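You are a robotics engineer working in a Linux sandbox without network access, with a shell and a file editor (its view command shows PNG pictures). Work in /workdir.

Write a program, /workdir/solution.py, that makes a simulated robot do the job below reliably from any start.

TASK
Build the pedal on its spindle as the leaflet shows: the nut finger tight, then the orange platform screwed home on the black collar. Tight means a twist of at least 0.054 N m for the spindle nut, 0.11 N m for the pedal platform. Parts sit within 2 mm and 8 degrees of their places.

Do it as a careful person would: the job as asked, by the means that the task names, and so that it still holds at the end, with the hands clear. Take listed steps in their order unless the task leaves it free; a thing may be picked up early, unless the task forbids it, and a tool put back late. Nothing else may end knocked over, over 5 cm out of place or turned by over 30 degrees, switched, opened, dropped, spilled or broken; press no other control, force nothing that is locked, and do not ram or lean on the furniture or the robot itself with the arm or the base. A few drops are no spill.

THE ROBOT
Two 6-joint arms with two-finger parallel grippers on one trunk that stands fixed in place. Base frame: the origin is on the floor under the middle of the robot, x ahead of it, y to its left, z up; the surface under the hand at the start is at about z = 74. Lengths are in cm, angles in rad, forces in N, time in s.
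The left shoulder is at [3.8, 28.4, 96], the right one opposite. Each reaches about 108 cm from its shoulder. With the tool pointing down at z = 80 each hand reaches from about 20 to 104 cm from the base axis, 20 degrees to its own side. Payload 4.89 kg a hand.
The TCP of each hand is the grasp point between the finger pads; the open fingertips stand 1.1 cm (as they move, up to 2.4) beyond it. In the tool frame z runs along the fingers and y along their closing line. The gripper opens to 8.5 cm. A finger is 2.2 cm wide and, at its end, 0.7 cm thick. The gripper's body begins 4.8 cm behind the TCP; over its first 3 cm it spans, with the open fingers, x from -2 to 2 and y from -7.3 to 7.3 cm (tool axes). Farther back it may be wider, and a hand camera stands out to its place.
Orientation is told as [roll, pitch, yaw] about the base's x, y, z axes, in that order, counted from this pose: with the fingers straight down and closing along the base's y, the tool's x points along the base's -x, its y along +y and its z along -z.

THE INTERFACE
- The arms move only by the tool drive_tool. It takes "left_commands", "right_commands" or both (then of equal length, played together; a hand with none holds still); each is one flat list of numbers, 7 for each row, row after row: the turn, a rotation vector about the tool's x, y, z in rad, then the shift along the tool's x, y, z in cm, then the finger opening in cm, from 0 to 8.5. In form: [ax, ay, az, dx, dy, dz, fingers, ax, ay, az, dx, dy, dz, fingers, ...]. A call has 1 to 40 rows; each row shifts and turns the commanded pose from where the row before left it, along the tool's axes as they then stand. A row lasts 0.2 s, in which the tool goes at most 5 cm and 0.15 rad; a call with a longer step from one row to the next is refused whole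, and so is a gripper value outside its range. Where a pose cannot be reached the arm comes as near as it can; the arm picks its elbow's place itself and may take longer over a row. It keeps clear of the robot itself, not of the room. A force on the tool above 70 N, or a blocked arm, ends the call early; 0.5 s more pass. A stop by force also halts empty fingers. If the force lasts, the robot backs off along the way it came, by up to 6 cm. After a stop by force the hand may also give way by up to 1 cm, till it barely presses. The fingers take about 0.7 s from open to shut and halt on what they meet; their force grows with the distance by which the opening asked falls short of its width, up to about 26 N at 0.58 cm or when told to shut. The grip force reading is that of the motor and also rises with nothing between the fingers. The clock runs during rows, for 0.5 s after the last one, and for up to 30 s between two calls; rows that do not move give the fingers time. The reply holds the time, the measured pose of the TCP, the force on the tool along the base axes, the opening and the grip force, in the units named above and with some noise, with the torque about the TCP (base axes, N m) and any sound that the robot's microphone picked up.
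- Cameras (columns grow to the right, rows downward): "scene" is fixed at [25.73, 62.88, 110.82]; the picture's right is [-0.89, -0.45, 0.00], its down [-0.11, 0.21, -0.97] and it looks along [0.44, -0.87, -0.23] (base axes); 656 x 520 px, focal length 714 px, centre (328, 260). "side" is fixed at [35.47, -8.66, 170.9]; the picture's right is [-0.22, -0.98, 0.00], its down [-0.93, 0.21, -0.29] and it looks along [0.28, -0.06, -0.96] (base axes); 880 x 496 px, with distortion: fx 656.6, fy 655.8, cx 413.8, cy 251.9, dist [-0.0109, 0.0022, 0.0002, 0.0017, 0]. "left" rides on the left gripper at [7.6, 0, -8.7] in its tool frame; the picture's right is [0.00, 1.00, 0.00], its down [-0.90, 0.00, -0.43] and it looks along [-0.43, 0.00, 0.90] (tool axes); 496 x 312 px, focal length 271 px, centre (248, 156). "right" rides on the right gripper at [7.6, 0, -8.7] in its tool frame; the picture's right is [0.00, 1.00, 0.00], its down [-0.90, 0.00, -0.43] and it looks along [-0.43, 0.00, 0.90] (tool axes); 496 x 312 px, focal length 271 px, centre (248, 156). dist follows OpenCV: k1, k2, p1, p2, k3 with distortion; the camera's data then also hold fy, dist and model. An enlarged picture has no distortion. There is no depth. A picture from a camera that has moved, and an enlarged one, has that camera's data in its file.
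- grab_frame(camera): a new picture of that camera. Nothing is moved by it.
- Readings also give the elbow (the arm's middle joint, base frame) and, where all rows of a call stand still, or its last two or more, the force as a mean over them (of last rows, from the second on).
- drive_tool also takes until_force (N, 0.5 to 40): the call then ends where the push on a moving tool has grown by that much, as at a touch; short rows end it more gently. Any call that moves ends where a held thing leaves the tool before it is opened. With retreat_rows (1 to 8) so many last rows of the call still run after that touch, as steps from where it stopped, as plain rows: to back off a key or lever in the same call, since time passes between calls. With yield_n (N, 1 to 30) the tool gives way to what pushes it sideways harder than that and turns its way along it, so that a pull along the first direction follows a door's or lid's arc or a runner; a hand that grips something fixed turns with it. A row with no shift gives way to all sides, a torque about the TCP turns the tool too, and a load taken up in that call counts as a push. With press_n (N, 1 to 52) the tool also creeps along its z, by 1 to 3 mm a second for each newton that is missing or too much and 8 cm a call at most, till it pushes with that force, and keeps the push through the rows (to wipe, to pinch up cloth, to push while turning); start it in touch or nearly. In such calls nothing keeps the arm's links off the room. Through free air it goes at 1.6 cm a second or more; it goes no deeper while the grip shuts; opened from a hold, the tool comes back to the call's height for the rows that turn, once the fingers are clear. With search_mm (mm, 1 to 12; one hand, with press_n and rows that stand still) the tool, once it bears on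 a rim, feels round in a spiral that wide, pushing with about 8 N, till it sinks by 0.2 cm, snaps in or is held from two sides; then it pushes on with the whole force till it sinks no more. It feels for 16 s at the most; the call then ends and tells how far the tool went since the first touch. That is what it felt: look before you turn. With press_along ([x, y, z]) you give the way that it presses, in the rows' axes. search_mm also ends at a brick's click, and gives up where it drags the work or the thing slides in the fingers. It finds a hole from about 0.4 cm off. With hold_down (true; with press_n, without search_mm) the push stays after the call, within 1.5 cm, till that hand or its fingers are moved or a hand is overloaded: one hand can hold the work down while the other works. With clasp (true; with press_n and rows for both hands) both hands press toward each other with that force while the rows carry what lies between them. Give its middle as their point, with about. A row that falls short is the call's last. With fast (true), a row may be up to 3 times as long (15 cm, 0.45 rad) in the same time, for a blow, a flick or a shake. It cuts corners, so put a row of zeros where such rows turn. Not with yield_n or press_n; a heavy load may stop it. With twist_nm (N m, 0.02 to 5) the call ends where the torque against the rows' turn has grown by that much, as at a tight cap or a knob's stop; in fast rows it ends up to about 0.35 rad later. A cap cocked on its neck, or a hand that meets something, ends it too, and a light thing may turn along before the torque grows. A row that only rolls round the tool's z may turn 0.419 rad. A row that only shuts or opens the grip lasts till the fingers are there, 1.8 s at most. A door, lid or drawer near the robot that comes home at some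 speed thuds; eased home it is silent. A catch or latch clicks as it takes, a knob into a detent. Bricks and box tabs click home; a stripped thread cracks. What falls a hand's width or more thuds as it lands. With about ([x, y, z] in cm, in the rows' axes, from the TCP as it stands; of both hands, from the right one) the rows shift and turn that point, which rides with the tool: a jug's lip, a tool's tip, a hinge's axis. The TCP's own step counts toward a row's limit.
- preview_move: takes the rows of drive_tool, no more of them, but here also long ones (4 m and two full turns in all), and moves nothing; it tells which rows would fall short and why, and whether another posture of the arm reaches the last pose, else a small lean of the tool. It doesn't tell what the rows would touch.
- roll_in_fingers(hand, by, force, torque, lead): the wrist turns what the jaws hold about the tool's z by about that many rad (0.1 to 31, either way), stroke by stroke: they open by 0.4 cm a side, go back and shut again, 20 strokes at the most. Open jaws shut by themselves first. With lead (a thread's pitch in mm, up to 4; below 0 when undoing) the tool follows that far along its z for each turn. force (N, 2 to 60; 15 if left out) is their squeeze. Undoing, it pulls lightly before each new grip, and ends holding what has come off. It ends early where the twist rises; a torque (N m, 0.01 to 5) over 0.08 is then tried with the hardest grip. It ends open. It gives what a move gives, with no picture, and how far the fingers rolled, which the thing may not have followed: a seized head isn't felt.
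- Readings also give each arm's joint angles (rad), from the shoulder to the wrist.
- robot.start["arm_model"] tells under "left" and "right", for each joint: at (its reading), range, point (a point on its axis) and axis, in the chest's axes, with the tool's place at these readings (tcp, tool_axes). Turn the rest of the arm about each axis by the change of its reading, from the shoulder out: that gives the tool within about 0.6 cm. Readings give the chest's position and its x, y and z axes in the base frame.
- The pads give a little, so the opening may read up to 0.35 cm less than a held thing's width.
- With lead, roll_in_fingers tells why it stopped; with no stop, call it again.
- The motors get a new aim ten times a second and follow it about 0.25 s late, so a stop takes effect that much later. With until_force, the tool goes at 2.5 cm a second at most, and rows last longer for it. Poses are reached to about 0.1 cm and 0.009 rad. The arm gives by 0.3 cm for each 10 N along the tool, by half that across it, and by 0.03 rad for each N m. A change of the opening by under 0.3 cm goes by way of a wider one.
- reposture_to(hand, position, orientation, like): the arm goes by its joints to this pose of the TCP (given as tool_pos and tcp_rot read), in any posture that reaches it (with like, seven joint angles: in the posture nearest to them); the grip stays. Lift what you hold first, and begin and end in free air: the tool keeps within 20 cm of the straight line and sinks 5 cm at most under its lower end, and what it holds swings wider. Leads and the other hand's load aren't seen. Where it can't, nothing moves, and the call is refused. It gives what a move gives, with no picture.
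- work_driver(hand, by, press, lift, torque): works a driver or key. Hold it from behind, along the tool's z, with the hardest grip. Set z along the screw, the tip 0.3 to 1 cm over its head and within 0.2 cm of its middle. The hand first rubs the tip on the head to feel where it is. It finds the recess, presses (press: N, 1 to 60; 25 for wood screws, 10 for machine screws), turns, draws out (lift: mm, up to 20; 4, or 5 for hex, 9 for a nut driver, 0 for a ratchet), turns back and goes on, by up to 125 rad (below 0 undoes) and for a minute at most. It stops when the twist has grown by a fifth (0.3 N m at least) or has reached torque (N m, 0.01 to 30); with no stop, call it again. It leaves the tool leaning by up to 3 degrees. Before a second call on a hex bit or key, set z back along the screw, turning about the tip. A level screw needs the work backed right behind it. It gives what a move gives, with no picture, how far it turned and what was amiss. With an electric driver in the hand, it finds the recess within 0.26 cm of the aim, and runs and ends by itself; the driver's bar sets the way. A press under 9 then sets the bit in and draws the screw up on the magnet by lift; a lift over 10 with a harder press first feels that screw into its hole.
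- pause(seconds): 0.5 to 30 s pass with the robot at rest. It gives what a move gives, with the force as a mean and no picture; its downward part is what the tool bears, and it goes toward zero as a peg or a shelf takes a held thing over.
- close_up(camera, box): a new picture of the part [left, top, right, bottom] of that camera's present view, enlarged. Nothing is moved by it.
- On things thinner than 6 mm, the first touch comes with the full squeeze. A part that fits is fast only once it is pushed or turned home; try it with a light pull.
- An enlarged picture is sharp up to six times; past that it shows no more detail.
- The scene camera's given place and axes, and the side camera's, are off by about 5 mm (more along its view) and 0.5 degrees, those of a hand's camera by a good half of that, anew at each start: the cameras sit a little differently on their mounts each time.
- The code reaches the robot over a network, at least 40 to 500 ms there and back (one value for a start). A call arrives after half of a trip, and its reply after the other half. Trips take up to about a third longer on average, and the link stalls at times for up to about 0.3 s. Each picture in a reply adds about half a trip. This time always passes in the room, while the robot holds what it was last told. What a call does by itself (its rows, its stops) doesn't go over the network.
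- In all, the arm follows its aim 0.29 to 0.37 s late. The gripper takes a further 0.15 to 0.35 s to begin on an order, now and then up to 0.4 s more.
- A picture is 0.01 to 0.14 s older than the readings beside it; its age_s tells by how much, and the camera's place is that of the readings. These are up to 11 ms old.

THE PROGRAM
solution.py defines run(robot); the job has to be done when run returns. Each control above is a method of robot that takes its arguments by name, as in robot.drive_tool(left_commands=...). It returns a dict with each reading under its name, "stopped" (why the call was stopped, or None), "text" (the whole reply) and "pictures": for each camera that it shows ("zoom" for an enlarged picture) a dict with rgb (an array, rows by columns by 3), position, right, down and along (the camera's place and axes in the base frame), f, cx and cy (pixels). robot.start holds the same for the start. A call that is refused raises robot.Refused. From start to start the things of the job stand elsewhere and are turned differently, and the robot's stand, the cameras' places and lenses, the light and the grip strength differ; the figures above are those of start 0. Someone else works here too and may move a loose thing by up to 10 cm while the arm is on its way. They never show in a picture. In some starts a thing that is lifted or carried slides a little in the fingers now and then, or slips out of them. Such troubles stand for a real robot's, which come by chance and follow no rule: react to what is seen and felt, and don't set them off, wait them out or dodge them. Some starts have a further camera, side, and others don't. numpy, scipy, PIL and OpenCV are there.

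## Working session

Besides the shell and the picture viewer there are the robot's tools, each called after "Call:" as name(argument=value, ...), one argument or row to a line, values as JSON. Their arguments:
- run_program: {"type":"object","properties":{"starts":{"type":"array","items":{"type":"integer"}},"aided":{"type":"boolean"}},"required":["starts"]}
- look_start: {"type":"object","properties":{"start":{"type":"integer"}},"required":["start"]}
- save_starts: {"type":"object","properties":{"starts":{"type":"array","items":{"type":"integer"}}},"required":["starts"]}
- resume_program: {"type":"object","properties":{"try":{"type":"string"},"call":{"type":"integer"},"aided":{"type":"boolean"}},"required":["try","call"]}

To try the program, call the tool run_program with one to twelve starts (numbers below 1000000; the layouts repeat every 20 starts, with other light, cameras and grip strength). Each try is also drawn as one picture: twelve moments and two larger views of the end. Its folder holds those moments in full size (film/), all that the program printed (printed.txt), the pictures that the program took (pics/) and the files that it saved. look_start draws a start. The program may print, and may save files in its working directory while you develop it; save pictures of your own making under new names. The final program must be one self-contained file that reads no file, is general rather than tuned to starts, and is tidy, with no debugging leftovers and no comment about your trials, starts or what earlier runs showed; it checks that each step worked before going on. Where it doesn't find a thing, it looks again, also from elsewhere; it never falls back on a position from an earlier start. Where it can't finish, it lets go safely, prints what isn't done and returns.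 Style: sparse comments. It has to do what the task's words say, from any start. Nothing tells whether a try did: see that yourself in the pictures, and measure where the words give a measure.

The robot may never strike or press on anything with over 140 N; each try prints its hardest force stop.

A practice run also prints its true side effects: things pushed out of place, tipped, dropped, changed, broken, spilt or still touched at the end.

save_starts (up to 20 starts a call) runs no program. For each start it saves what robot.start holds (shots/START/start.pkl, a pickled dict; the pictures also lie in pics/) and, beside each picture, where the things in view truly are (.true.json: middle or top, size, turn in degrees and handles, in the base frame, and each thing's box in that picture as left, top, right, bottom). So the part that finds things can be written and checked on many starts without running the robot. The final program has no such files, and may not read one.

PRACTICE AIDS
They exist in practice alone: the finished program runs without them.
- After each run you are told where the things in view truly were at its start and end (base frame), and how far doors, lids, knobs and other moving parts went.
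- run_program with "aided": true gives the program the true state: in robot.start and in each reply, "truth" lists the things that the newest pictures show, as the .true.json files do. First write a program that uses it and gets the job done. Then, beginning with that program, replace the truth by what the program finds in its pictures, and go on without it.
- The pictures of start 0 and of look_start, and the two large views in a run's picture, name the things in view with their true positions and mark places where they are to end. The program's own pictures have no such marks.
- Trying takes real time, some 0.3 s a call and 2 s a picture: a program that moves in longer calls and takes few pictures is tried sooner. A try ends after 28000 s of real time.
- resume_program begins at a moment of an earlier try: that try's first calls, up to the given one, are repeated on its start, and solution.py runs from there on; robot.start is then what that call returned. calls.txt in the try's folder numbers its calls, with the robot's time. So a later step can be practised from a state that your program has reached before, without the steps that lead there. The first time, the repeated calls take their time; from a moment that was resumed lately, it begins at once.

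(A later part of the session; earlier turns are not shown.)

```bash
cd /workdir; cat src/70_hand.py
```

```text
# ---- What a hand can do at the bench

GLANCES = [(0, 0), (-.9, 0), (.9, 0), (0, .4), (-1.6, .2), (1.6, .2), (-.5, .6), (.5, .6), (-.6, -.4), (.6, -.4)]


class Hand(Arm):
    bench = load = last_place = None

    def route(self, goal, axes):
        """Waypoints up to a safe height, across, and down to this pose."""
        safe, step = self.bench.cruising_height(), 4.
        if self.load:
            safe, step = safe + max(0, np.linalg.norm(self.load.part().points(), axis=1).max() - 3.5), 2.
        start, end = (at_height(point, max(point[2], safe)) for point in (self.aim, goal))
        halfway = pointing(*(yaw_and_pitch(self.aim_axes) + yaw_and_pitch(axes)) / 2)
        return [(start, self.aim_axes, 2.), ((start + end) / 2, halfway, step), (end, axes, step), (goal, axes, 2.)]

    def travel(self, goal, axes):
        self.go(self.route(goal, axes))
        self.check_load()

    def park(self):
        self.travel(self.bench.spindle(29) + [-18, 32 * self.sign, 0], pointing())

    def holds(self):
        return self.load is not None and self.read('finger_gap') > self.load.width - .35

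    def check_load(self):
        if self.load and not self.holds():
            raise Mishap(f'the {self.load.kind.name} has slipped out')

    def held(self):
        return self.load.part(*self.pose())

    def glance(self, point, zoom, distance=27.):
        """Up to three pictures of this point, from sides on which nothing stands in the way."""
        relief, points = Relief(self.bench, point), gripper_points(OPEN, OPEN)

        def hidden(angles):
            ray = point - np.arange(1.8, 14, .3)[:, None] * (pointing(*angles) @ CAMERA_AXES[:, 2])
            return np.any(relief.heights(ray) > np.maximum(ray[:, 2], point[2] + 2))
        poses, views, self.opening = [], [], OPEN
        for angles in sorted(GLANCES, key=hidden):
            axes = pointing(*angles)
            tcp = viewpoint(point, axes, distance)
            tcp[2] = max(tcp[2], self.bench.cruising_height() - 1)
            if len(poses) < 3 and relief.room(tcp + points @ axes.T) > .4 and self.reaches(self.route(tcp, axes)):
                poses.append((tcp, axes))
        poses.sort(key=lambda pose: yaw_and_pitch(pose[1])[0], reverse=bool(yaw_and_pitch(self.aim_axes)[0] > 0))
        for tcp, axes in poses:
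            with contextlib.suppress(Mishap):
                self.travel(tcp, axes)
                views.append(self.look(point, zoom))
        return views

    def examine(self, rough, wanted):
        """Measures a part from close by; gives None if it turns out to be none."""
        bench, kind = self.bench, rough.kind
        views = self.glance(rough.middle, kind.zoom)
        if len(views) < 2:
            return None
        rivals = [other for other in wanted if other is kind or {other, kind} == {BEARING, NUT}]
        part = likeliest(fit_part(other, rough.middle, views, bench) for other in rivals)[0]
        return part if bench.allows(part) and plausible(part, views) else None

    def locate(self, kind, wanted):
        """Yields the loose parts of this kind, looking farther and farther round the place where one should be."""
        bench, known = self.bench, []
        for place in bench.lookouts(self.last_place):
            bench.update(wanted, self.glance(place + kind.half * UP, max(1., .3 * kind.zoom)))
            for rough in sorted((p for p in bench.loose if p.kind is kind), key=lambda p: p.tilt - p.match):
                if sum(overlap(rough, other) for other in known) < 2:
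                    bench.loose.remove(rough)
                    part = self.examine(rough, wanted)
                    if part:
                        bench.loose.append(part)
                        known.append(part)
                        if part.kind is kind:
                            yield part

    def grip(self, width, slack=.25):
        """Shuts the fingers gently on a part of this width."""
        steps = max(1, int((self.opening - width) / .32))
        for opening in np.linspace(self.opening, width, steps + 1)[1:]:
            self.fingers(opening)
        gap = self.fingers(0)
        if abs(gap - width) > slack:
            raise Mishap('the fingers have missed the part')
        return gap

    def take(self, part, grasp):
        """Goes down over the part, as far as planned or until the fingertips touch, and grips it."""
        self.move(grasp.tcp + 2.2 * UP, grasp.axes, 1.)
        self.feel(grasp.tcp + .3 * UP, 4, .3)
        if self.pose()[0][2] < grasp.tcp[2] + .55:
            self.feel(grasp.tcp - .12 * UP, 3, .08)
        if self.pose()[0][2] > grasp.tcp[2] + .3:
            raise Mishap('something is in the way of the fingers')
        gap = self.grip(grasp.width, grasp.slack)
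        self.load = Load(part, *self.pose(), gap)
        if abs(self.load.middle[1]) < .5:
            self.load.middle[1] = 0

    def pick(self, part, grasp):
        kind, self.last_place = part.kind, part.middle
        self.opening = grasp.opening
        self.travel(grasp.tcp + 4 * UP, grasp.axes)
        view = self.look(part.middle, min(kind.zoom, 4))
        now = refine(part, [Edges(view, part.middle, .03 * kind.grain)], np.eye(6)[:2], .06)
        if apart(now.middle, part.middle) > .25 or not plausible(now, [view]):
            raise Mishap(f'the {kind.name} has been moved')
        self.take(part, grasp)
        self.bench.loose.remove(part)
        self.move(self.aim + (5. if kind is PLATFORM else 2.2) * UP, step=.5)
        self.check_load()

    def let_go(self):
        """Opens the fingers a little and draws them back."""
        self.load = None
        self.fingers(min(OPEN, self.read('finger_gap') + .9))
        self.move(self.aim - 3.5 * self.aim_axes[:, 2], step=1.)

    def set_down(self):
        """Sets what the hand holds down on open ground in front of the plates."""
        bench = self.bench
        near = bench.spindle(0) + [-14, np.clip(self.aim[1] - bench.stand.middle[1], -16, 16), 0]
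        for tcp, axes in itertools.islice(free_places(self.load, near, bench, Relief(bench, near)), 40):
            if self.reaches(self.route(tcp, axes)):
                self.travel(tcp + (4 if self.load.kind is PLATFORM else 1.5) * UP, axes)
                self.feel(tcp - (2 if self.load.kind is PLATFORM else .2) * UP, 3, .15)
                self.last_place = self.held().middle
                return self.let_go()
        raise GiveUp(f'there is no room to set the {self.load.kind.name} down')

    def first_in_reach(self, grasps):
        return next((grasp for grasp in best_first(grasps)[:200] if self.reaches(self.route(*grasp[:2]))), None)

    def fetch(self, kind, wanted):
        """Takes up a part of this kind, ready for the spindle; one that lies awkwardly is first moved."""
        for part in self.locate(kind, wanted):
            relief = Relief(self.bench, part.middle, part)
            if grasp := self.first_in_reach(mounting_grasps(part, self.bench, relief)):
                return self.pick(part, grasp)
            if grasp := self.first_in_reach(shifting_grasps(part, self.bench, relief)):
                self.pick(part, grasp)
                self.set_down()
                raise Mishap(f'the {kind.name} had to be moved first')
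        raise GiveUp(f'no {kind.name} is to be found where the fingers can take it')

    def bring_over_spindle(self):
        """Holds the load upright over the spindle's tip; a leaning hand comes from its own side."""
        pitch = self.load.upright_pitch()
        yaws = np.array([0.]) if abs(pitch) < .1 else wrap(np.pi * (pitch > 0) - self.sign * np.array([.9, 1.2, .6]))
        for yaw in yaws:
            pose = self.load.upright_at(self.bench.spindle(TIP + 1.5), yaw)
            if self.reaches(self.route(*pose)):
                return self.travel(*pose)
        raise Mishap('the spindle is out of reach')

    def search(self, width, force=8.):
        """Presses the load down, feeling round in a spiral this wide (mm) if it bears on a rim."""
        stop = self.drive([[0] * 6 + [self.opening]] * 2, press_n=force, search_mm=width,
                          press_along=(-UP @ self.aim_axes).tolist())
        self.aim, self.aim_axes = self.pose()
        self.check_load()
        return stop or ''

    def slide_on(self, below):
        """Lowers the load down the spindle until it bears on something under this height."""
        yaw = yaw_and_pitch(self.aim_axes)[0]
        for width in (3, 3, 4, 6):
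            height = min(self.held().bottom()[2] - self.bench.top, TIP + .3)
            tcp, axes = self.load.upright_at(self.bench.spindle(height), yaw)
            self.feel(tcp, 3, axes=axes)
            self.search(width)
            if self.held().bottom()[2] < self.bench.top + below:
                return
            self.move(self.aim + .4 * UP, step=.4)
        raise Mishap(f'the {self.load.kind.name} does not go onto the spindle')

    def start_thread(self, yaw, stroke):
        """Sets the nut on the spindle's tip and turns it, until a light pull shows that the thread has caught."""
        for attempt in range(5):
            self.roll(yaw_and_pitch(self.aim_axes)[0] - yaw)
            self.settle(*self.load.upright_at(self.bench.spindle(TIP + .35), yaw))
            self.feel(self.aim - UP, 2.5, .05)
            if attempt:
                self.search(3, 3.)
            self.roll(stroke, .3, press_n=3)
            self.check_load()
            resting = self.aim
            if self.feel(resting + .4 * UP, 3, .06) and self.holds():
                return self.follow([(resting, self.aim_axes, .2)])
            self.check_load()
            self.move(self.aim + .4 * UP, step=.4)
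        raise Mishap('the nut does not catch on the thread')

    def inspect(self, kind, lowest):
        """The part of this kind that sits on the spindle at this height or above, if there is one."""
        point, views = self.bench.spindle(lowest + kind.half), []
        self.opening = OPEN
        for yaw in (-.5, .5) if self.aim_axes[0, 1] > 0 else (.5, -.5):
            axes = pointing(yaw, -.55)
            tcp = viewpoint(point, axes, 27)
            self.travel(at_height(tcp, max(tcp[2], self.bench.cruising_height())), axes)
            views.append(self.look(point + UP * (kind is not PLATFORM), min(kind.zoom, 4)))
        edges = [Edges(view, point, .03 * kind.grain) for view in views]
        rises = np.arange(-.2, max(TIP - lowest, 1) + .2, .04)[:, None] * UP
        stances = [axes for axes in kind.stances() if axes[2, 2] > .99]
        part = max((best_shift(Part(kind, point, axes), edges, rises) for axes in stances), key=lambda p: p.evidence)
        part = refine(part, [Edges(view, point, .02 * kind.grain) for view in views], all_freedoms(part), .04)
        return part if plausible(part, views) and apart(part.middle, point) < .5 else None

    def roll(self, angle, step=.4, lead=0., **options):
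        """Turns about the tool's z, sinking by lead for each turn; tells why it stopped, if it did."""
        n = int(abs(angle) / step) + 1
        depths = np.round(np.linspace(0, lead * angle / (2 * np.pi), n + 1), 2)
        stop = self.drive([[0, 0, angle / n, 0, 0, sink, self.opening] for sink in np.diff(depths)], **options)
        self.aim, self.aim_axes = self.aim + depths[-1] * self.aim_axes[:, 2], self.aim_axes @ rot([0, 0, angle])
        if stop or 'press_n' in options:
            self.aim, self.aim_axes = self.pose()
        return stop

    def twist(self, readings=5):
        """The mean twist with which the tool is tightening."""
        values = [self.read('wrist_torque')[2]]
        while len(values) < readings:
            self.note(self.robot.pause(seconds=.5))
            values.append(self.read('wrist_torque')[2])
        return np.mean(values)

    def tighten(self, goal, most, step=.04):
        """Turns on in small steps until the twist has reached the goal; gives the highest twist on the way."""
        twists, highest = [0., 0.], 0.
        for _ in range(int(most / step)):
            self.roll(step)
            twists.append(self.twist())
            highest = max(highest, np.mean(twists[-3:]))
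            if highest > goal:
                break
        return highest
```

```bash
cd /workdir; cat src/80_job.py
```

```text
# ---- The job

STACK = [(SEAL, SEAL_SEAT), (COLLAR, COLLAR_SEAT), (BEARING, STEP), (SLEEVE, STEP + .5), (BEARING, STEP + 2.7)]
THREAD_PITCH, NUT_TWIST, PLATFORM_TWIST, MARGIN = .1, .054, .11, .02
RIGHT_SHOULDER = np.array([3.8, -28.4, 96])
HOLD_YAW, HOLD_POSTURE = -.5, [.5, .2, 0, 1.7, .3, -1.57, 0]
TOUR = [(4, 0, -.35, 32), (14, -1.1, 0, 30), (5, 0, 0, 29), (16, 0, .45, 31), (6, 1.1, 0, 29), (15, .5, -.35, 32)]


class Job:
    def __init__(self, robot):
        readings = dict(robot.start)
        self.robot = robot
        self.hands = self.left, self.right = [Hand(robot, side, readings) for side in ('left', 'right')]
        self.bench = self.way_back = None
        self.todo = [kind for kind, _ in STACK] + [NUT, PLATFORM]

    def wanted(self, kind):
        """The kinds of part to look out for along with this one."""
        return [other for other in dict.fromkeys(self.todo) if (other is PLATFORM) == (kind is PLATFORM)]

    def find_stand(self):
        sightings = [s for hand in self.hands for s in find_plates(hand.look())]
        for (x, y), hand in itertools.product([(52, 16), (66, 20), (52, 40), (40, 16)], self.hands):
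            if any(count == 4 and plate.name == 'stand' for count, plate in sightings):
                break
            hand.move(np.array([x, y * hand.sign, 112.]), pointing())
            sightings += find_plates(hand.look())
        if not best_plate(sightings, 'stand'):
            raise GiveUp('the stand is nowhere to be seen')
        return best_plate(sightings, 'stand').middle

    def survey(self):
        """Both cameras tour the plates, which gives their places and the cameras' exact mounts."""
        middle, views = self.find_stand(), []
        for hand in self.hands:
            hand.move(at_height(hand.aim, max(hand.aim[2], middle[2] + 29)))
        for nearer in (0, 3, -3):
            for hand, other in itertools.permutations(self.hands):
                other.move(middle + [-18, 32 * other.sign, 29], pointing())
                for aside, yaw, pitch, distance in TOUR:
                    axes = pointing(yaw * hand.sign, pitch)
                    hand.move(viewpoint(middle + [-nearer, aside * hand.sign, 0], axes, distance), axes)
                    views.append(hand.look())
            sightings = [s for view in views for s in find_plates(view)]
            plates = [best_plate(sightings, name, middle) for name in PLATES]
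            if all(plates) and calibrate(self.hands, views, plates):
                for hand in self.hands:
                    balance_colours(hand, views, plates[1:])
                self.bench = self.left.bench = self.right.bench = Bench(plates, views)
                self.right.last_place = self.bench.pegs[-2].place
                next(self.right.locate(PLATFORM, [PLATFORM]), None)
                return self.right.park()
        raise GiveUp('the stand and the trays could not be measured')

    def recover(self, hand):
        """Empties a hand after a mishap."""
        if hand.holds():
            return hand.set_down()
        if hand.load:
            hand.last_place = hand.held().middle
        hand.let_go()

    def mount(self, hand, kind, seat, put_on, tray):
        """Fetches a part and puts it on, again and again until it is seen on the spindle; gives its pose there."""
        bench, hand.last_place, trouble = self.bench, tray.middle, None
        for _ in range(12):
            try:
                hand.fetch(kind, self.wanted(kind))
                hand.bring_over_spindle()
                put_on()
                hand.last_place = bench.spindle(0)
                hand.let_go()
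            except Mishap as mishap:
                trouble = mishap
                self.recover(hand)
                if apart(hand.last_place, bench.spindle(0)) > 3:
                    continue
            bench.fitted.append(Part(kind, bench.spindle(seat + kind.half), np.eye(3)))
            part = hand.inspect(kind, seat)
            if part:
                return part
            bench.fitted.pop()
        raise GiveUp(str(trouble or f'the {kind.name} does not stay on the spindle'))

    def stack(self, kind, seat):
        hand, bench = self.left, self.bench
        part = self.mount(hand, kind, seat, lambda: hand.slide_on((STEP if seat < STEP else TIP) - .5), bench.trays[0])
        if part.bottom()[2] > bench.top + seat + (1.4 if kind is SEAL else .17):
            raise GiveUp(f'the {kind.name} is stuck')

    def yaw_from_shoulder(self, turn):
        """The right hand's yaw over the spindle when its wrist is turned so far from the middle of its range."""
        return min(bearing_of(self.bench.spindle(0) - RIGHT_SHOULDER) + turn, 3.05)

    def room_to_turn(self):
        return yaw_and_pitch(self.right.aim_axes)[0] - self.yaw_from_shoulder(-2.9)

    def screw_nut(self):
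        hand, bench, nut = self.right, self.bench, None
        yaw, stroke, source = self.yaw_from_shoulder(2.7), 5 * np.pi / 3, bench.trays[1]
        for _ in range(4):
            nut = nut or self.mount(hand, NUT, NUT_SEAT, lambda: hand.start_thread(yaw, stroke), source)
            twist = self.run_down(nut, yaw, stroke)
            nut, source = hand.inspect(NUT, NUT_SEAT), bench.stand
            if not nut:
                bench.fitted.pop()
            elif twist > NUT_TWIST + MARGIN and nut.bottom()[2] < bench.top + NUT_SEAT + .17:
                return
        raise GiveUp('the nut does not come tight on its seat')

    def run_down(self, nut, yaw, stroke):
        """Turns the nut down stroke by stroke with a light grip, then tightens it; gives the twist reached."""
        hand, bench = self.right, self.bench
        yaw -= (yaw + np.pi / 2 - bearing_of(nut.axes[:, 0])) % (np.pi / 3)
        stroke -= np.pi / 3 * (yaw - stroke < self.yaw_from_shoulder(-2.9))
        height, twist = nut.bottom()[2] - bench.top, 0.
        hand.opening = 2.
        hand.travel(bench.spindle(TIP + 4), pointing(yaw))
        for _ in range(12):
            hand.roll(yaw_and_pitch(hand.aim_axes)[0] - yaw)
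            hand.settle(bench.spindle(max(height, NUT_SEAT) + .17 + tip_reach(1)), pointing(yaw), .08)
            if hand.fingers(NUT.width - .25) < NUT.width - .15:
                break
            if hand.roll(stroke, .3, THREAD_PITCH, twist_nm=.05):
                twist = self.tighten_nut()
                if twist > NUT_TWIST + MARGIN:
                    break
            height -= THREAD_PITCH * stroke / (2 * np.pi)
            hand.fingers(2.)
        hand.fingers(2.)
        return twist

    def tighten_nut(self):
        hand = self.right
        hand.fingers(2.)
        if self.room_to_turn() < 1.5:
            hand.roll(-2 * np.pi / 3)
        hand.settle(self.bench.spindle(NUT_SEAT + .17 + tip_reach(1)), pointing(yaw_and_pitch(hand.aim_axes)[0]), .08)
        hand.fingers(0)
        return hand.tighten(NUT_TWIST + 2 * MARGIN, 1.4)

    def hold_collar(self):
        """The left hand takes the collar from the side, under the platform's frame; gives the way back."""
        hand, bench = self.left, self.bench
        axes, ahead = pointing(HOLD_YAW + np.pi, 1.45), heading(HOLD_YAW)
        grip = bench.spindle(6.15) - 1.61 * axes[:, 2]
        way = [hand.aim, at_height(grip - 16 * ahead, bench.top + 21), at_height(grip - 10 * ahead, bench.top + 11.2),
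               grip - 4 * ahead]
        self.way_back = way[::-1], hand.read('joint angles')
        hand.opening = 5.
        hand.repose(hand.aim, axes, HOLD_POSTURE)
        hand.go([(point, axes, 2.5) for point in way[1:]])
        hand.settle(way[-1], axes)
        hand.feel(hand.aim + 4 * ahead, 6, .4)
        if apart(hand.pose()[0], grip) > .5:
            raise Mishap('something is in the way of the collar')
        hand.fingers(3.1)
        hand.grip(COLLAR.width)

    def release_collar(self):
        hand, (way, posture), self.way_back = self.left, self.way_back, None
        hand.fingers(5.)
        way = [point for point in way if point[2] > hand.aim[2] - .5]
        hand.go([(point, hand.aim_axes, 2.5) for point in way])
        hand.repose(hand.aim, pointing(), posture)

    def grip_hub(self, platform, turn):
        """The right hand takes the top of the platform's hub, with its wrist turned up to so far."""
        hand, most = self.right, self.yaw_from_shoulder(turn)
        yaw = most - (most + np.pi / 2 - bearing_of(platform.axes[:, 0])) % np.pi
        tcp = at_height(self.bench.spindle(0), platform.middle[2] + PLATFORM.half + .2)
        hand.opening = 3.4
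        hand.travel(tcp + 3.4 * UP, pointing(yaw))
        hand.settle(tcp + 2.6 * UP, pointing(yaw), .08)
        hand.feel(hand.aim - 2.6 * UP, 5, .4)
        if hand.pose()[0][2] > tcp[2] + .5:
            raise Mishap('the fingers have come down on the platform')
        hand.fingers(2.6)
        hand.grip(PLATFORM.width)

    def follow_hand(self, platform, before):
        turned = yaw_and_pitch(self.right.pose()[1])[0] - yaw_and_pitch(before)[0]
        return platform.moved(np.zeros(3), turned * UP)

    def screw_home(self, platform):
        """Screws the platform onto the held collar by half turns; gives the twist reached."""
        hand, twist = self.right, 0.
        hand.travel(self.bench.spindle(TIP + 14), pointing())
        try:
            self.hold_collar()
            for _ in range(14):
                self.grip_hub(platform, 2.9)
                before = hand.pose()[1]
                if twist > .06 or hand.roll(min(np.pi, self.room_to_turn()), .25, THREAD_PITCH, twist_nm=.06):
                    twist = hand.tighten(PLATFORM_TWIST + 2.5 * MARGIN, min(1.1, self.room_to_turn()))
                platform = self.follow_hand(platform, before)
                platform.middle[2] = max(platform.middle[2] - THREAD_PITCH / 2,
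                                         self.bench.top + PLATFORM_SEAT + PLATFORM.half)
                hand.fingers(3.4)
                if twist > PLATFORM_TWIST + MARGIN:
                    break
        except Mishap:
            hand.fingers(3.4)
        hand.move(self.bench.spindle(TIP + 14), step=1.5)
        if self.way_back:
            self.release_collar()
        return twist

    def screw_platform(self):
        hand, bench = self.right, self.bench
        platform = self.mount(hand, PLATFORM, PLATFORM_SEAT, lambda: hand.slide_on(TIP - 2.3), bench.trays[1])
        for _ in range(3):
            twist = self.screw_home(platform)
            platform = hand.inspect(PLATFORM, PLATFORM_SEAT) or platform
            if twist > PLATFORM_TWIST + MARGIN and platform.bottom()[2] < bench.top + PLATFORM_SEAT + .2:
                return self.align(platform)
        raise GiveUp('the platform does not come tight on the collar')

    def align(self, platform):
        """Spins the finished pedal until its frame lies along the stand, as in the leaflet."""
        hand = self.right
        for _ in range(4):
            error = wrap(bearing_of(platform.axes[:, 0]) - self.bench.stand.yaw, np.pi)
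            if abs(error) < .05:
                return
            self.grip_hub(platform, 1.5)
            hand.roll(wrap(yaw_and_pitch(hand.aim_axes)[0] + np.pi / 2 - self.bench.stand.yaw, np.pi), .15)
            hand.fingers(3.4)
            hand.move(hand.aim + 3.4 * UP, step=1.)
            platform = hand.inspect(PLATFORM, PLATFORM_SEAT) or platform
        raise GiveUp('the platform does not stay in line with the stand')

    def build(self):
        self.survey()
        for kind, seat in STACK:
            self.stack(kind, seat)
            self.todo.remove(kind)
        self.left.park()
        self.screw_nut()
        self.todo.remove(NUT)
        self.screw_platform()
        self.todo.remove(PLATFORM)

    def withdraw(self):
        """Lets go of whatever is held and takes both hands away."""
        for hand in self.right, self.left:
            try:
                if hand is self.left and self.way_back:
                    self.release_collar()
                self.recover(hand)
                hand.park()
            except (GiveUp, Mishap, self.robot.Refused):
                hand.let_go()


def run(robot):
    job = Job(robot)
    try:
        job.build()
    except (GiveUp, Mishap, robot.Refused) as trouble:
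        print(f'Not done: {", ".join(kind.name for kind in job.todo)} ({trouble}).')
    if job.bench:
        job.withdraw()
```

```bash
cd /workdir; cat src/40_parts.py
```

```text
# ---- The parts, and fitting their outlines to pictures

def join(curves):
    return tuple(np.concatenate(column) for column in zip(*curves))


class Kind:
    """A sort of turned part: cylinders (radius, from, to) along its axis, and circles on its two end faces."""
    grain, flats, zoom = 1., 0, 6.
    sight = np.array([.06, .12, .2, .35, .55, .8, 1.1, 1.5])

    def __init__(self, name, half, cylinders, circles, colour, grip):
        self.name, self.half, self.cylinders, self.colour = name, half, cylinders, colour
        self.radius, self.reversible = cylinders[0][0], len(cylinders) == 1
        self.width = 2 * self.radius
        self.grip_at, self.grip_depth = grip
        self.handle = next((low, high) for _, low, high in cylinders if low < self.grip_at < high)
        self.rims = join([circle(r, end * half) for r in circles for end in (-1, 1)] + self.curves())

    def curves(self):
        return [circle(r, h) for r, *ends in self.cylinders for h in ends]

    def flanks(self, across):
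        return [(r * across, low, high) for r, low, high in self.cylinders]

    def solid(self, points):
        out, along = np.hypot(points[..., 0], points[..., 1]), points[..., 2]
        within = [(out < r - .01) & (along > low + .005) & (along < high - .005) for r, low, high in self.cylinders]
        return np.any(within, 0)

    def stances(self):
        """The ways in which such a part may rest."""
        whole = np.linspace(0, 2 * np.pi, 24, endpoint=False)
        found = [rot(UP * yaw) for yaw in (whole[:12] / 3 if self.flats else [0])]
        found += [rot(UP * yaw) @ rot([0, np.pi / 2, 0]) for yaw in whole[:12 if self.reversible else 24]]
        for tilt in (.5, 1.) if self.reversible else (.5, 1., 2.1, 2.6):
            found += [rot(UP * yaw) @ rot([0, tilt, 0]) for yaw in whole[::2]]
        return found + ([] if self.reversible else [rot([0, np.pi, 0])])

    def outline(self, eye):
        """The edges seen from this point in the part's axes, as points and short tangents."""
        flanks = self.flanks(unit(np.cross(UP, eye) + 1e-9))
        points, tangents = join([self.rims] + [line(s * out + low * UP, s * out + high * UP, .13 * self.grain)
                                               for out, low, high in flanks for s in (-1, 1)])
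        seen = ~self.solid(points + unit(eye - points) * self.sight[:, None, None]).any(0)
        return points[seen], tangents[seen]


class Hexagon(Kind):
    """A nut; its x axis runs through two corners of its outline, and the fingers close along that line."""
    flats = 6

    def corners(self):
        return [heading(k * np.pi / 3) * self.radius / np.cos(np.pi / 6) for k in range(6)]

    def curves(self):
        corners = self.corners()
        return [line(corners[k] + h * UP, corners[k - 1] + h * UP) for k in range(6) for h in self.cylinders[0][1:]]

    def flanks(self, across):
        return [(max(self.corners(), key=lambda corner: corner @ across), *self.cylinders[0][1:])]


class Frame(Kind):
    """The platform: an eight-sided frame with a cross bar round a hub; its x axis is square to the frame."""
    grain, flats, zoom = 2.5, 2, 2.
    sight = np.r_[.08, np.arange(.2, 3, .25), np.arange(3, 9, .4)]
    thickness, outer = .8, [(.9, 5.05), (3.3, 5.05), (4.72, 3.63), (4.72, -2.33), (3.3, -3.75), (.9, -3.75)]
    windows = ([(.9, 4.5), (3.07, 4.5), (4.17, 3.4), (4.17, .95), (.9, .95)],
               [(.9, .35), (4.17, .35), (4.17, -2.1), (3.07, -3.2), (.9, -3.2)])

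    def curves(self):
        curves = [circle(self.radius, -self.half)]
        for side, face in itertools.product((-1, 1), (-self.thickness, self.thickness)):
            for chain in (self.outer, *self.windows):
                corners = [(face, side * y, z) for y, z in chain]
                curves += [line(a, b, .3) for a, b in zip(corners, corners[1:])]
            curves += [line((face, side * y, z), (0, side * y, z), .3) for y, z in self.outer[1:-1]]
        return curves

    def pieces(self):
        """Short stretches of the hub and of the frame's bars, each as the outlines of its two ends."""
        def cut(start, end, section, spacing):
            ends = np.linspace(start, end, int(np.linalg.norm(end - start) / spacing) + 2)[:, None] + section
            return list(np.stack([ends[:-1], ends[1:]], 1))
        hub, bars = cut(-self.half * UP, self.half * UP, circle(self.radius, 0)[0][::3], .2), []
        rim = (np.array(self.outer) + np.clip(self.outer, (.9, -3.2), (4.17, 4.5))) / 2
        for ends, side in itertools.product([*zip(rim, rim[1:]), [(.9, .65), (4.17, .65)]], (-1, 1)):
            start, end = np.insert(ends, 0, 0, axis=1) * [1, side, 1]
            across = np.cross(unit(end - start), [1, 0, 0])
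            bars += cut(start, end, CORNERS @ [[2, 0, 0], .55 * across], .6)
        return hub, bars

    def solid(self, points):
        y, z = abs(points[..., 1]), abs(points[..., 2] - .65)
        depth = np.minimum(np.minimum(4.72 - y, 4.4 - z), (7.7 - y - z) / np.sqrt(2))
        bars = (depth > .01) & ((depth < .54) | (z < .29))
        return super().solid(points) | bars & (abs(points[..., 0]) < self.thickness - .01)

    def stances(self):
        whole = np.linspace(0, 2 * np.pi, 60, endpoint=False)
        found = [rot(UP * yaw) @ rot([0, tilt, 0]) for yaw in whole[:30] for tilt in np.arange(4) * np.pi / 2]
        for tilt, roll in itertools.product((.75, 1.2, 1.57, 1.95, 2.4), (-.8, -.35, 0, .35, .8, 1.57)):
            found += [rot(UP * yaw) @ rot([0, tilt, 0]) @ rot(UP * roll) for yaw in whole[::3]]
        return found


def green(light, red, blue):
    return ramp(red, -.4, -.55) * ramp(blue, -.3, -.42)


def black(light, red, blue):
    return ramp(light, -.65, -1.) * ramp(np.hypot(red, blue), .4, .25)


def brass(light, red, blue):
    return ramp(blue, -.45, -.65) * ramp(abs(red - .33), .32, .2)


def steel(light, red, blue):
    return ramp(light, .22, .45) * ramp(red, -.15, -.08) * ramp(blue, -.35, -.25)


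def steel_and_red(light, red, blue):
    return np.maximum(steel(light, red, blue), ramp(red, .2, .35) * ramp(blue, -.4, -.28))


def orange(light, red, blue):
    return ramp(red, .55, .7) * ramp(blue, -.2, -.35)


SEAL = Kind('seal', .2, [(.89, -.1, .1)], [.57, .82], green, (0, .65))
COLLAR = Kind('collar', .9, [(1.08, -.9, .1), (.75, .1, .9)], [.58], black, (-.4, .35))
BEARING = Kind('bearing', .25, [(.645, -.22, .22)], [.31, .42, .54], steel_and_red, (0, .18))
SLEEVE = Kind('sleeve', 1.1, [(.505, -1.09, 1.09)], [.32], brass, (0, .4))
NUT = Hexagon('nut', .35, [(.495, -.31, .31)], [.31], steel, (0, .2))
PLATFORM = Frame('platform', 5.05, [(.9, -5.05, .5), (.82, .5, 5.05)], [], orange, (3.95, 1.1))
KINDS = (SEAL, COLLAR, BEARING, SLEEVE, NUT, PLATFORM)


class Part:
    """A part in a pose; the last column of axes is the axis of its bore."""

    def __init__(self, kind, middle, axes):
        self.kind, self.middle, self.axes = kind, np.asarray(middle, float), axes
        if kind.reversible and axes[2, 2] < 0:
            self.axes = axes @ rot([np.pi, 0, 0])
        self.evidence = self.match = 0.

    @property
    def tilt(self):
        return np.arccos(np.clip(self.axes[2, 2], -1, 1))

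    @property
    def erect(self):
        return abs(self.axes[2, 2]) > .985

    @property
    def leaning(self):
        return not self.erect and abs(self.axes[2, 2]) > .15

    def placed(self, points):
        return self.middle + points @ self.axes.T

    def points(self):
        return self.placed(self.kind.rims[0])

    def bottom(self):
        return self.middle - self.axes[:, 2] * self.kind.half

    def grip_point(self):
        return self.middle + self.axes[:, 2] * self.kind.grip_at

    def moved(self, shift, turn=(0, 0, 0)):
        return Part(self.kind, self.middle + shift, rot(turn) @ self.axes)


class Edges:
    """The strength and direction of a view's edges, blurred by so many cm at this point."""

    def __init__(self, view, point, blur):
        self.view = view
        self.scale = view.scale(point)
        sigma = max(.6, blur * self.scale)
        level = np.log(cv2.GaussianBlur(view.rgb, (0, 0), sigma) + 10)
        gy, gx = np.gradient(level, axis=(0, 1))
        xx, yy, xy = (gx * gx).mean(2), (gy * gy).mean(2), (gx * gy).mean(2)
        size = np.sqrt(xx + yy) + 1e-6
        self.field = np.dstack([yy - xx, -2 * xy]) / (size * (size + .08 / np.hypot(sigma, 1)))[..., None]
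        self.field = self.field.astype(np.float32)

    def expect(self, part):
        """The part's visible edge points in its own axes, their doubled directions, and their whole length."""
        points, tangents = part.kind.outline((self.view.origin - part.middle) @ part.axes)
        start = self.view.project(part.placed(points))
        step = (self.view.project(part.placed(points + tangents)) - start) @ [1, 1j] / self.scale
        step *= self.view.inside(start)
        doubled = step ** 2 / (abs(step) + 1e-9)
        return points, np.stack([doubled.real, doubled.imag], -1), abs(step).sum()

    def support(self, points, doubled):
        return np.einsum('...nk,nk->...', self.view.sample(self.view.project(points), self.field), doubled)


def best_shift(part, edges, shifts):
    """The part moved by whichever of these shifts fits best."""
    total = length = 0
    for edge in edges:
        points, doubled, size = edge.expect(part)
        total += edge.support(part.placed(points) + shifts[:, None], doubled)
        length += size
    best = part.moved(shifts[np.argmax(total)])
    best.evidence, best.match = (total.max() - .2 * length) / len(edges), total.max() / max(length, 1e-6)
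    return best


def refine(part, edges, freedoms, step=.06):
    """Fits the part to the edges; freedoms are rows of shift and turn along which it may move."""
    freedoms = np.array(freedoms, float)
    for size in (step, step / 2):
        expected = [edge.expect(part) for edge in edges]

        def cost(x):
            change = x @ freedoms
            axes = rot(change[3:]) @ part.axes
            return -sum(edge.support(part.middle + change[:3] + points @ axes.T, doubled)
                        for edge, (points, doubled, _) in zip(edges, expected))
        simplex = np.vstack([np.zeros(len(freedoms)), size * np.eye(len(freedoms))])
        fit = minimize(cost, simplex[0], method='Nelder-Mead',
                       options=dict(initial_simplex=simplex, xatol=.004, fatol=.01, maxfev=250))
        part = part.moved(*np.split(fit.x @ freedoms, 2))
    return best_shift(part, edges, np.zeros((1, 3)))


def freedoms(part, shifts, turns):
    lever = max(part.kind.radius, part.kind.half)
    return [[*shift, 0, 0, 0] for shift in shifts] + [[0, 0, 0, *turn / lever] for turn in turns]


def all_freedoms(part):
    return freedoms(part, np.eye(3), part.axes.T[:3 if part.kind.flats else 2])


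def likeliest(parts):
    return sorted(parts, key=lambda part: -part.evidence)


def sift(guesses, views, spot, reach, grain):
    """The likeliest of these poses, each moved over the ground to where it fits best."""
    edges = [Edges(view, spot, .05 * grain) for view in views]
    shifts = level_grid((-reach, reach), (-reach, reach), 0, .09 * grain).reshape(-1, 3)
    return likeliest(best_shift(guess, edges, shifts) for guess in guesses)[:80]


def fit_part(kind, spot, views, bench):
    """The pose of a part of this kind that best explains the views, near the first view's ray to this spot."""
    pixel, reach = views[0].project(spot), .4 + .35 * max(kind.radius, kind.half)
    guesses = [Part(kind, views[0].on_level(pixel, floor - (kind.rims[0] @ axes[2]).min()), axes)
               for axes in kind.stances()
               for floor in bench.floors_near(spot, 2.5 * kind.grain if abs(axes[2, 2]) > .99 else 0)]
    if kind is PLATFORM:
        guesses, reach = sift(guesses, views, spot, reach, 2.2 * kind.grain), .7
    guesses = sift(guesses, views, spot, reach, kind.grain)
    edges, step = [Edges(view, spot, .025 * kind.grain) for view in views], .06 * kind.grain
    resting = [refine(guess, edges, freedoms(guess, np.eye(3)[:2], [UP] * (kind.flats > 0 or not guess.erect)), step)
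               for guess in [guess for guess in guesses if not guess.leaning][:3]]
    if kind is PLATFORM and not (guesses[0].erect and resting[0].match > .45):
        blurred = [Edges(view, spot, .2) for view in views]
        guesses = likeliest(refine(guess, blurred, all_freedoms(guess), .4) for guess in guesses[:8])
    free = likeliest(refine(guess, edges, all_freedoms(guess), step) for guess in guesses[:3])[0]
    resting = likeliest(resting or [free])[0]
    better = free.match > 1.1 * resting.match and free.evidence > 1.15 * resting.evidence
    return free if free.leaning and better or kind is PLATFORM and not resting.erect else resting


def colour_share(part, views):
    """How much of the part's outline is filled with its colour, in the middling view."""
    shares = []
    for view in views:
        mask = np.zeros(view.rgb.shape[:2], np.uint8)
        fill_hull(mask, view.project(part.points()), 1)
        if mask.any():
            shares.append(part.kind.colour(*view.tones()[mask > 0].T).mean())
    return np.median(shares) if shares else 0.


def plausible(part, views):
    return part.match > .3 and colour_share(part, views) > .2
```

```bash
cd /workdir; cat src/50_bench.py src/60_grasps.py
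```

```text
# ---- What stands on the table; the heights here count from the top of the plates

TABLE, SHOULDER, STEP, TIP = -.8, 1.2, 7.8, 11.85
SEAL_SEAT, COLLAR_SEAT, PLATFORM_SEAT, NUT_SEAT = 5.55, 5.95, 6.95, 11.05
SPINDLE = [(1.5, 4.6), (.95, 5.55), (.55, STEP), (.3, TIP)]
Peg = namedtuple('Peg', 'place shoulder pin height')
PEGS = {'small parts': [Peg((-5, 2.5), .75, .52, 1.7), Peg((-5, -2.5), .475, .29, 1.8), Peg((0, 0), .475, .29, 3.),
                        Peg((4.8, 2.5), .475, .29, 1.8), Peg((4.8, -2.5), .875, .55, 2.7)],
        'large parts': [Peg((3.52, 0), 1., .65, 4.8), Peg((-5, 3), .475, .29, 1.9)]}


def without_specks(mask, size):
    return cv2.morphologyEx(mask.astype(np.uint8), cv2.MORPH_OPEN, np.ones((size, size), np.uint8))


class Bench:
    """The fixtures, the loose parts last seen, the parts on the spindle, and whatever else takes up room."""
    corner, size, cell = np.array([10., -100.]), np.array([120., 200.]), .25

    def __init__(self, plates, views):
        self.stand, *self.trays = self.plates = plates
        self.top = self.stand.middle[2] - SCREW_HEAD
        self.pegs = [peg._replace(place=at_height(tray.place(peg.place), self.top))
                     for tray in self.trays for peg in PEGS[tray.name]]
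        self.loose, self.fitted = [], []
        self.clutter, self.margin = self.map_ground(views)

    def spindle(self, height):
        return at_height(self.stand.middle, self.top + height)

    def cruising_height(self):
        return max(shape[:, 2].max() for shape in self.spindle_shapes()) + 5.3

    def map_ground(self, views):
        """Two maps: how high clutter may rise where all views miss the table, and how far open ground extends."""
        grid = level_grid(*zip(self.corner, self.corner + self.size), self.top + TABLE, self.cell)
        free = np.any([plate.covers(grid, .8) for plate in self.plates], 0)
        around = np.any([plate.covers(grid, 3) for plate in self.plates], 0) & ~free
        seen = np.zeros_like(free)
        for view in views:
            pixels = view.project(grid)
            visible = view.inside(pixels) & (view.sample(pixels, view.past_fingers(.6)) > .9)
            tones = view.sample(pixels, view.tones())
            unlike = abs(tones - np.median(tones[visible & around], 0))
            free |= without_specks(visible & np.all(unlike < [.7, .12, .12], -1), 7) > 0
            seen |= visible
        blocked = without_specks(~free, 9)
        depth, margin = (cv2.distanceTransform(mask, cv2.DIST_L2, 5) * self.cell for mask in (blocked, 1 - blocked))
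        highest = np.where(grid[..., 0] > self.stand.middle[0] - 8, 28, 2)
        return np.minimum(2.1 * depth + 1, highest) * (depth > 0) * seen, margin

    def lookup(self, chart, points):
        cells = np.clip((points[..., :2] - self.corner) / self.cell + .5, 0, np.array(chart.shape) - 1)
        return chart[cells[..., 0].astype(int), cells[..., 1].astype(int)]

    def lookouts(self, near):
        """Places to look at in turn, from this one outward, so as to cover the open ground."""
        places = (self.spindle(0) + level_grid((-17, 20), (-48, 49), 0, 12)).reshape(-1, 3)
        places = places[self.lookup(self.margin, places) > 0]
        return [at_height(near, self.top)] + sorted(places, key=lambda place: apart(place, near))

    def floors_near(self, spot, peg_within=0.):
        """The heights at which a part near this spot may rest."""
        floors = [self.top] if any(plate.covers(spot, 1) for plate in self.plates) else []
        if not any(plate.covers(spot, -1) for plate in self.plates):
            floors.append(self.top + TABLE)
        if any(apart(peg.place, spot) < peg_within for peg in self.pegs):
            floors.append(self.top + SHOULDER)
        return floors

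    def floor_under(self, part):
        return self.top + (0 if any(plate.covers(part.middle, .3) for plate in self.plates) else TABLE)

    def allows(self, part):
        """Whether a loose part can be here: on open ground, and neither sunk nor afloat."""
        lowest = part.points()[:, 2].min()
        in_clutter = self.lookup(self.clutter, part.points()).mean() > .3 * part.kind.half ** 2
        return not in_clutter and self.top + TABLE - .3 < lowest < self.top + SHOULDER + .8

    def spindle_shapes(self):
        lows = [0] + [high for _, high in SPINDLE]
        shapes = [self.spindle(0) + np.r_[circle(r, low)[0], circle(r, high)[0]]
                  for (r, high), low in zip(SPINDLE, lows)]
        return shapes + [part.points() for part in self.fitted]

    def shapes(self, without=None):
        """Convex obstacles, each as some points on it."""
        shapes = [plate.corners() - SCREW_HEAD * UP for plate in self.plates] + self.spindle_shapes()
        for peg in self.pegs:
            shapes += [peg.place + circle(peg.shoulder, SHOULDER)[0], peg.place + circle(peg.pin, peg.height)[0]]
        if without and without.kind is PLATFORM and without.tilt > .01:
            shapes += [without.placed(piece).reshape(-1, 3) for piece in itertools.chain(*PLATFORM.pieces())]
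        return shapes + [part.points() for part in self.loose if part is not without]

    def update(self, kinds, views):
        """Looks for parts of these kinds in the views, and forgets those that the views should have shown."""
        parts = detect(kinds, views, self)

        def stale(old):
            in_view = sum(view.inside(view.project(old.middle), 20) for view in views) > len(views) / 2
            return old.kind in kinds and in_view or any(overlap(old, part) for part in parts)
        self.loose = [old for old in self.loose if not stale(old)] + parts


class Relief:
    """The height of everything round a point, grown sideways by several margins."""
    cell, half, margins = .06, 30., (.06, .12, .24, .42)

    def __init__(self, bench, middle, without=None):
        self.corner = middle[:2] - self.half
        grid = level_grid(*zip(self.corner, self.corner + 2 * self.half), 0, self.cell)
        heights = np.zeros(grid.shape[:2], np.float32)
        for shape in sorted(bench.shapes(without), key=lambda points: points[:, 2].max()):
            fill_hull(heights, (shape[:, :2] - self.corner)[:, ::-1] / self.cell, shape[:, 2].max())
        heights = np.maximum(heights, bench.top + TABLE + bench.lookup(bench.clutter, grid)).astype(np.float32)
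        sizes = [2 * round(margin / self.cell) + 1 for margin in self.margins]
        self.layers = [cv2.dilate(heights, cv2.getStructuringElement(cv2.MORPH_ELLIPSE, (n, n))) for n in sizes]

    def heights(self, points, layer=0):
        cells = np.clip((points[..., :2] - self.corner) / self.cell + .5, 0, min(self.layers[0].shape) - 1)
        return self.layers[layer][cells[..., 0].astype(int), cells[..., 1].astype(int)]

    def room(self, points):
        """The widest margin by which all these points are clear, or zero."""
        room = 0
        for layer, margin in enumerate(self.margins):
            if (points[:, 2] < self.heights(points, layer) + .02).any():
                break
            room = margin
        return room


def overlap(a, b):
    return np.linalg.norm(a.middle - b.middle) < .75 * (a.kind.radius + b.kind.radius)


def colour_spots(kind, view, bench):
    """Places on the table or the plates where this view shows a patch of the kind's colour."""
    cue = kind.colour(*np.moveaxis(view.tones(), 2, 0)) * view.past_fingers()
    screws = [screw + circle(SCREW_R + .15, 0)[0] for plate in bench.plates for screw in plate.screws()]
    for shape in screws + bench.spindle_shapes():
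        fill_hull(cue, view.project(shape + .12 * unit(shape - shape.mean(0))), 0)
    level = bench.top + kind.half
    size = (kind.radius + kind.half) / 2 * view.scale(view.on_level(view.centre, level))
    patches = cv2.GaussianBlur(cue.astype(np.float32), (0, 0), .7 * size)
    spots = view.on_level(peaks(patches, .13, int(2 * size) | 1, 30)[:, ::-1], level)
    return spots[bench.lookup(bench.clutter, spots) < 2 + 3 * kind.half][:6]


def detect(kinds, views, bench):
    """The loose parts of these kinds that the views show."""
    fits = []
    for kind in kinds:
        tried = []
        for i, view in enumerate(views):
            for spot in colour_spots(kind, view, bench):
                ray = unit(spot - view.origin)
                if all(np.linalg.norm(np.cross(old - spot, ray)) > max(kind.radius, kind.half) for old in tried):
                    part = fit_part(kind, spot, views[i:] + views[:i], bench)
                    if bench.allows(part) and plausible(part, views):
                        fits.append(part)
                    tried.append(part.middle if part in fits else spot)
    parts = []
    for part in likeliest(fits):
        if not any(overlap(part, other) for other in parts):
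            parts.append(part)
    return parts


# ---- Choosing grasps

FINGER_HALF, TIP_CLEARANCE, LOWEST_PITCH, HIGHEST_PITCH = 1.1, .03, -.66, .9
Grasp = namedtuple('Grasp', 'tcp axes width opening slack', defaults=[.25])


class Load:
    """A part in the fingers, in the tool's axes."""

    def __init__(self, part, tcp, tool, width):
        self.kind, self.middle, self.axes = part.kind, (part.middle - tcp) @ tool, tool.T @ part.axes
        self.width, self.endwise = width, abs(self.axes[1, 2]) > .7

    def part(self, tcp=np.zeros(3), tool=np.eye(3)):
        return Part(self.kind, tcp + tool @ self.middle, tool @ self.axes)

    def upright_pitch(self):
        return np.arctan2(self.axes[0, 2], -self.axes[2, 2])

    def upright_at(self, point, yaw):
        """The tool's pose that holds the part upright with its lower end at this point."""
        axes = pointing(yaw, self.upright_pitch())
        return point - axes @ (self.middle - self.kind.half * self.axes[:, 2]), axes

    def purchase(self):
        """How well the pads cover the lines along which they touch the part; one is plenty."""
        if self.endwise:
            contacts, length = circle(.7 * self.kind.radius, 0)[0], 1.
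        else:
            low, high = self.kind.handle
            contacts, length = np.linspace(low, high, 21)[:, None] * UP, max(1, (high - low) / .8)
        x, _, z = (self.middle + contacts @ self.axes.T).T
        return np.mean((abs(x) < FINGER_HALF - .12) & (z < tip_reach(self.width) - .06)) * length

    def setting_down(self):
        """The tool's best axes for setting the part down, after a mark for how well that goes; upright is best."""
        kind, options = self.kind, [(-np.inf, DOWN)]
        for quarters in [1] if self.endwise else [0, 2 * kind.reversible, 1, -1]:
            wanted, lying = wrap(self.upright_pitch() + quarters * np.pi / 2) * (not self.endwise), quarters % 2
            pitch = np.clip(wanted, LOWEST_PITCH, HIGHEST_PITCH)
            if abs(wanted - pitch) < (.15 if lying else .58 * np.arctan(kind.radius / kind.half)):
                axes = pointing(0, pitch)
                fingers_end = axes[2, 2] * tip_reach(self.width) - FINGER_HALF * abs(axes[2, 0])
                drop = max(self.part(tool=axes).points()[:, 2].min() - fingers_end + TIP_CLEARANCE, 0)
                if drop < .7:
                    options.append((-2 * drop - 1.5 * abs(wanted - pitch) - 3 * lying - .4 * abs(pitch), axes))
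        return max(options, key=lambda option: option[0])

    def resting_axes(self):
        """The tool's axes for setting the part down; a platform that is not held upright is laid flat."""
        if self.kind is not PLATFORM or self.axes[2, 2] < -.999:
            return self.setting_down()[1]
        leans = [pointing(0, pitch) @ rot([roll, 0, 0]) for pitch in np.linspace(-.6, .6, 13) for roll in (0, -.4, .4)]
        return max(leans, key=lambda axes: abs(axes[2] @ self.axes[:, 0]) - .1 * abs(axes[2, 1]))


@functools.lru_cache
def gripper_points(gap, opening):
    """Points on those faces of the gripper that can be its underside, in the tool's axes."""
    points = []
    for box, spacing in zip(finger_boxes(gap, opening) + BODY_BOXES, (.15, .25, .4, .5, .5, .5, .8, 1.2)):
        x, y, z = (np.linspace(low, high, int((high - low) / spacing) + 2) for low, high in box)
        points += [*itertools.product(x, y, z[-1:]), *itertools.product(x[[0, -1]], y, z[:-1])]
    return np.r_[points, np.array(points) * [1, -1, 1]]


def closings(part, step):
    """The yaws at which the fingers close squarely on the part, each with the part's width that way."""
    kind, turns = part.kind, np.arange(4) * np.pi / 2
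    if abs(part.axes[2, 2]) < .99:
        ways = zip(bearing_of(part.axes[:, 2]) + turns, [kind.width, 2 * kind.half] * 2)
        ways = [(yaw, width) for yaw, width in ways if width == kind.width or width < 3 and not part.leaning]
    elif kind.flats:
        first = bearing_of(part.axes[:, 0]) + np.pi / 2
        ways = [(first + 2 * np.pi * k / kind.flats, kind.width) for k in range(kind.flats)]
    else:
        ways = [(k * step, kind.width) for k in range(-int(np.pi / step), int(np.pi / step) + 1)]
    return [(wrap(yaw), width) for yaw, width in ways if abs(wrap(yaw)) < 3.05]


def tcp_for(point, axes, width, aside, depth, floor):
    """The TCP that has this point so far aside and so far behind the tips, or as deep as the floor lets."""
    tips = point + axes @ [-aside, 0, depth]
    short = floor + TIP_CLEARANCE - (tips[2] - FINGER_HALF * abs(axes[2, 0]))
    return tips - axes[:, 2] * (tip_reach(width) + max(short, 0) / -axes[2, 2])


def clear_grasps(tcp, axes, width, relief, swept=True):
    """The grasps at this pose that touch nothing else, each with a mark for the room that it leaves."""
    for extra in (1., .6):
        room = relief.room(tcp + gripper_points(width if swept else width + extra, width + extra) @ axes.T)
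        if room:
            yield np.log(room) + 1.5 * extra, Grasp(tcp, axes, width, width + extra)


def best_first(options):
    return [option for _, option in sorted(options, key=lambda marked: -marked[0])]


def upright_grasps(part, bench, relief):
    """Grasps from straight above on a part that stands upright."""
    kind, floor = part.kind, bench.floor_under(part)
    for (yaw, width), aside in itertools.product(closings(part, .09), [0] if kind.flats else [0, -.3, .3]):
        if abs(yaw) < 2.4:
            axes = pointing(yaw)
            tcp = tcp_for(part.grip_point(), axes, width, aside, kind.grip_depth, floor)
            for mark, grasp in clear_grasps(tcp, axes, width, relief):
                yield mark - .2 * abs(yaw) - 3 * abs(aside), grasp


def piece_grasps(part, pieces, bench, relief):
    """Grasps across any of these stretches of a fallen platform."""
    floor = bench.floor_under(part)
    for piece in map(part.placed, pieces):
        middle, along = piece.mean((0, 1)), unit(piece[1, 0] - piece[0, 0])
        for yaw, pitch, depth in itertools.product(wrap(bearing_of(along) + np.array([0, np.pi])),
                                                   np.linspace(-.65, .65, 14), (1.1, .6)):
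            axes = pointing(yaw, pitch)
            if abs(yaw) < 3.05 and abs(along[2]) < .9:
                width = round(np.ptp(piece @ axes[:, 1]), 1)
                tcp = tcp_for(middle, axes, width, 0, depth, floor)
                for mark, grasp in clear_grasps(tcp, axes, width, relief, swept=False):
                    yield mark - .1 * abs(yaw) - abs(pitch) + .3 * depth, grasp


def mounting_grasps(part, bench, relief):
    """Grasps with which the part can go straight onto the spindle; a fallen platform is taken through its frame."""
    if part.tilt < .01:
        yield from upright_grasps(part, bench, relief)
    elif part.kind is PLATFORM:
        for mark, grasp in piece_grasps(part, PLATFORM.pieces()[0][10:-4], bench, relief):
            if wrist_height(*Load(part, *grasp[:3]).upright_at(bench.spindle(PLATFORM_SEAT), 0)) > bench.top + 10:
                yield mark + .1 * (grasp.tcp - part.middle) @ part.axes[:, 2], grasp


def shifting_grasps(part, bench, relief):
    """Grasps with which the part can be moved into the open."""
    kind, floor = part.kind, bench.floor_under(part)
    if kind is PLATFORM and part.tilt > .01:
        for mark, grasp in piece_grasps(part, itertools.chain(*PLATFORM.pieces()), bench, relief):
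            yield mark - .3 * apart(grasp.tcp, part.middle), grasp._replace(slack=max(.25, grasp.width - .4))
        return
    for (yaw, width), pitch in itertools.product(closings(part, .2), np.linspace(LOWEST_PITCH, HIGHEST_PITCH, 14)):
        axes, point = pointing(yaw, pitch), part.grip_point() if width == kind.width else part.middle
        for aside in np.arange(-1.4, 1.41, .07):
            tcp = tcp_for(point, axes, width, aside, .5 * kind.grain, floor)
            load = Load(part, tcp, axes, width)
            hold = min(load.purchase(), 1)
            merit = 2 * hold + load.setting_down()[0] if hold > .45 else -np.inf
            for mark, grasp in clear_grasps(tcp, axes, width, relief) if merit > -np.inf else []:
                yield merit + .6 * mark - .8 * abs(aside) - .4 * abs(pitch) - .1 * abs(yaw), grasp


def free_places(load, near, bench, relief):
    """Poses, nearest first, at which the load can be let go on open, level ground well away from any edge."""
    kind, lean, points = load.kind, load.resting_axes(), gripper_points(load.width, load.width + 1)
    spots = (near * [1, 1, 0] + level_grid((-12, 13), (-18, 19), 0, 1.5)).reshape(-1, 3)
    spots = spots[bench.lookup(bench.margin, spots) > 7]
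    around = np.concatenate([circle(r, 0)[0] for r in np.arange(0, 4.5 + kind.half / 2, .4)])
    for spot in sorted(spots, key=lambda spot: apart(spot, near)):
        floors = relief.heights(spot + around)
        if np.ptp(floors) > .01 or floors.max() > bench.top + .01:
            continue
        for yaw in np.array([0, .4, -.4, .7, -.7, 1, -1, 1.3, -1.3]) * np.pi / 2:
            axes = rot(UP * yaw) @ lean
            lowest = min(load.part(tool=axes).points()[:, 2].min(), (points @ axes[2]).min() - TIP_CLEARANCE)
            tcp = at_height(spot - axes @ load.middle, floors[0] - lowest)
            if relief.room(tcp + points @ axes.T) > .4:
                yield tcp, axes
```

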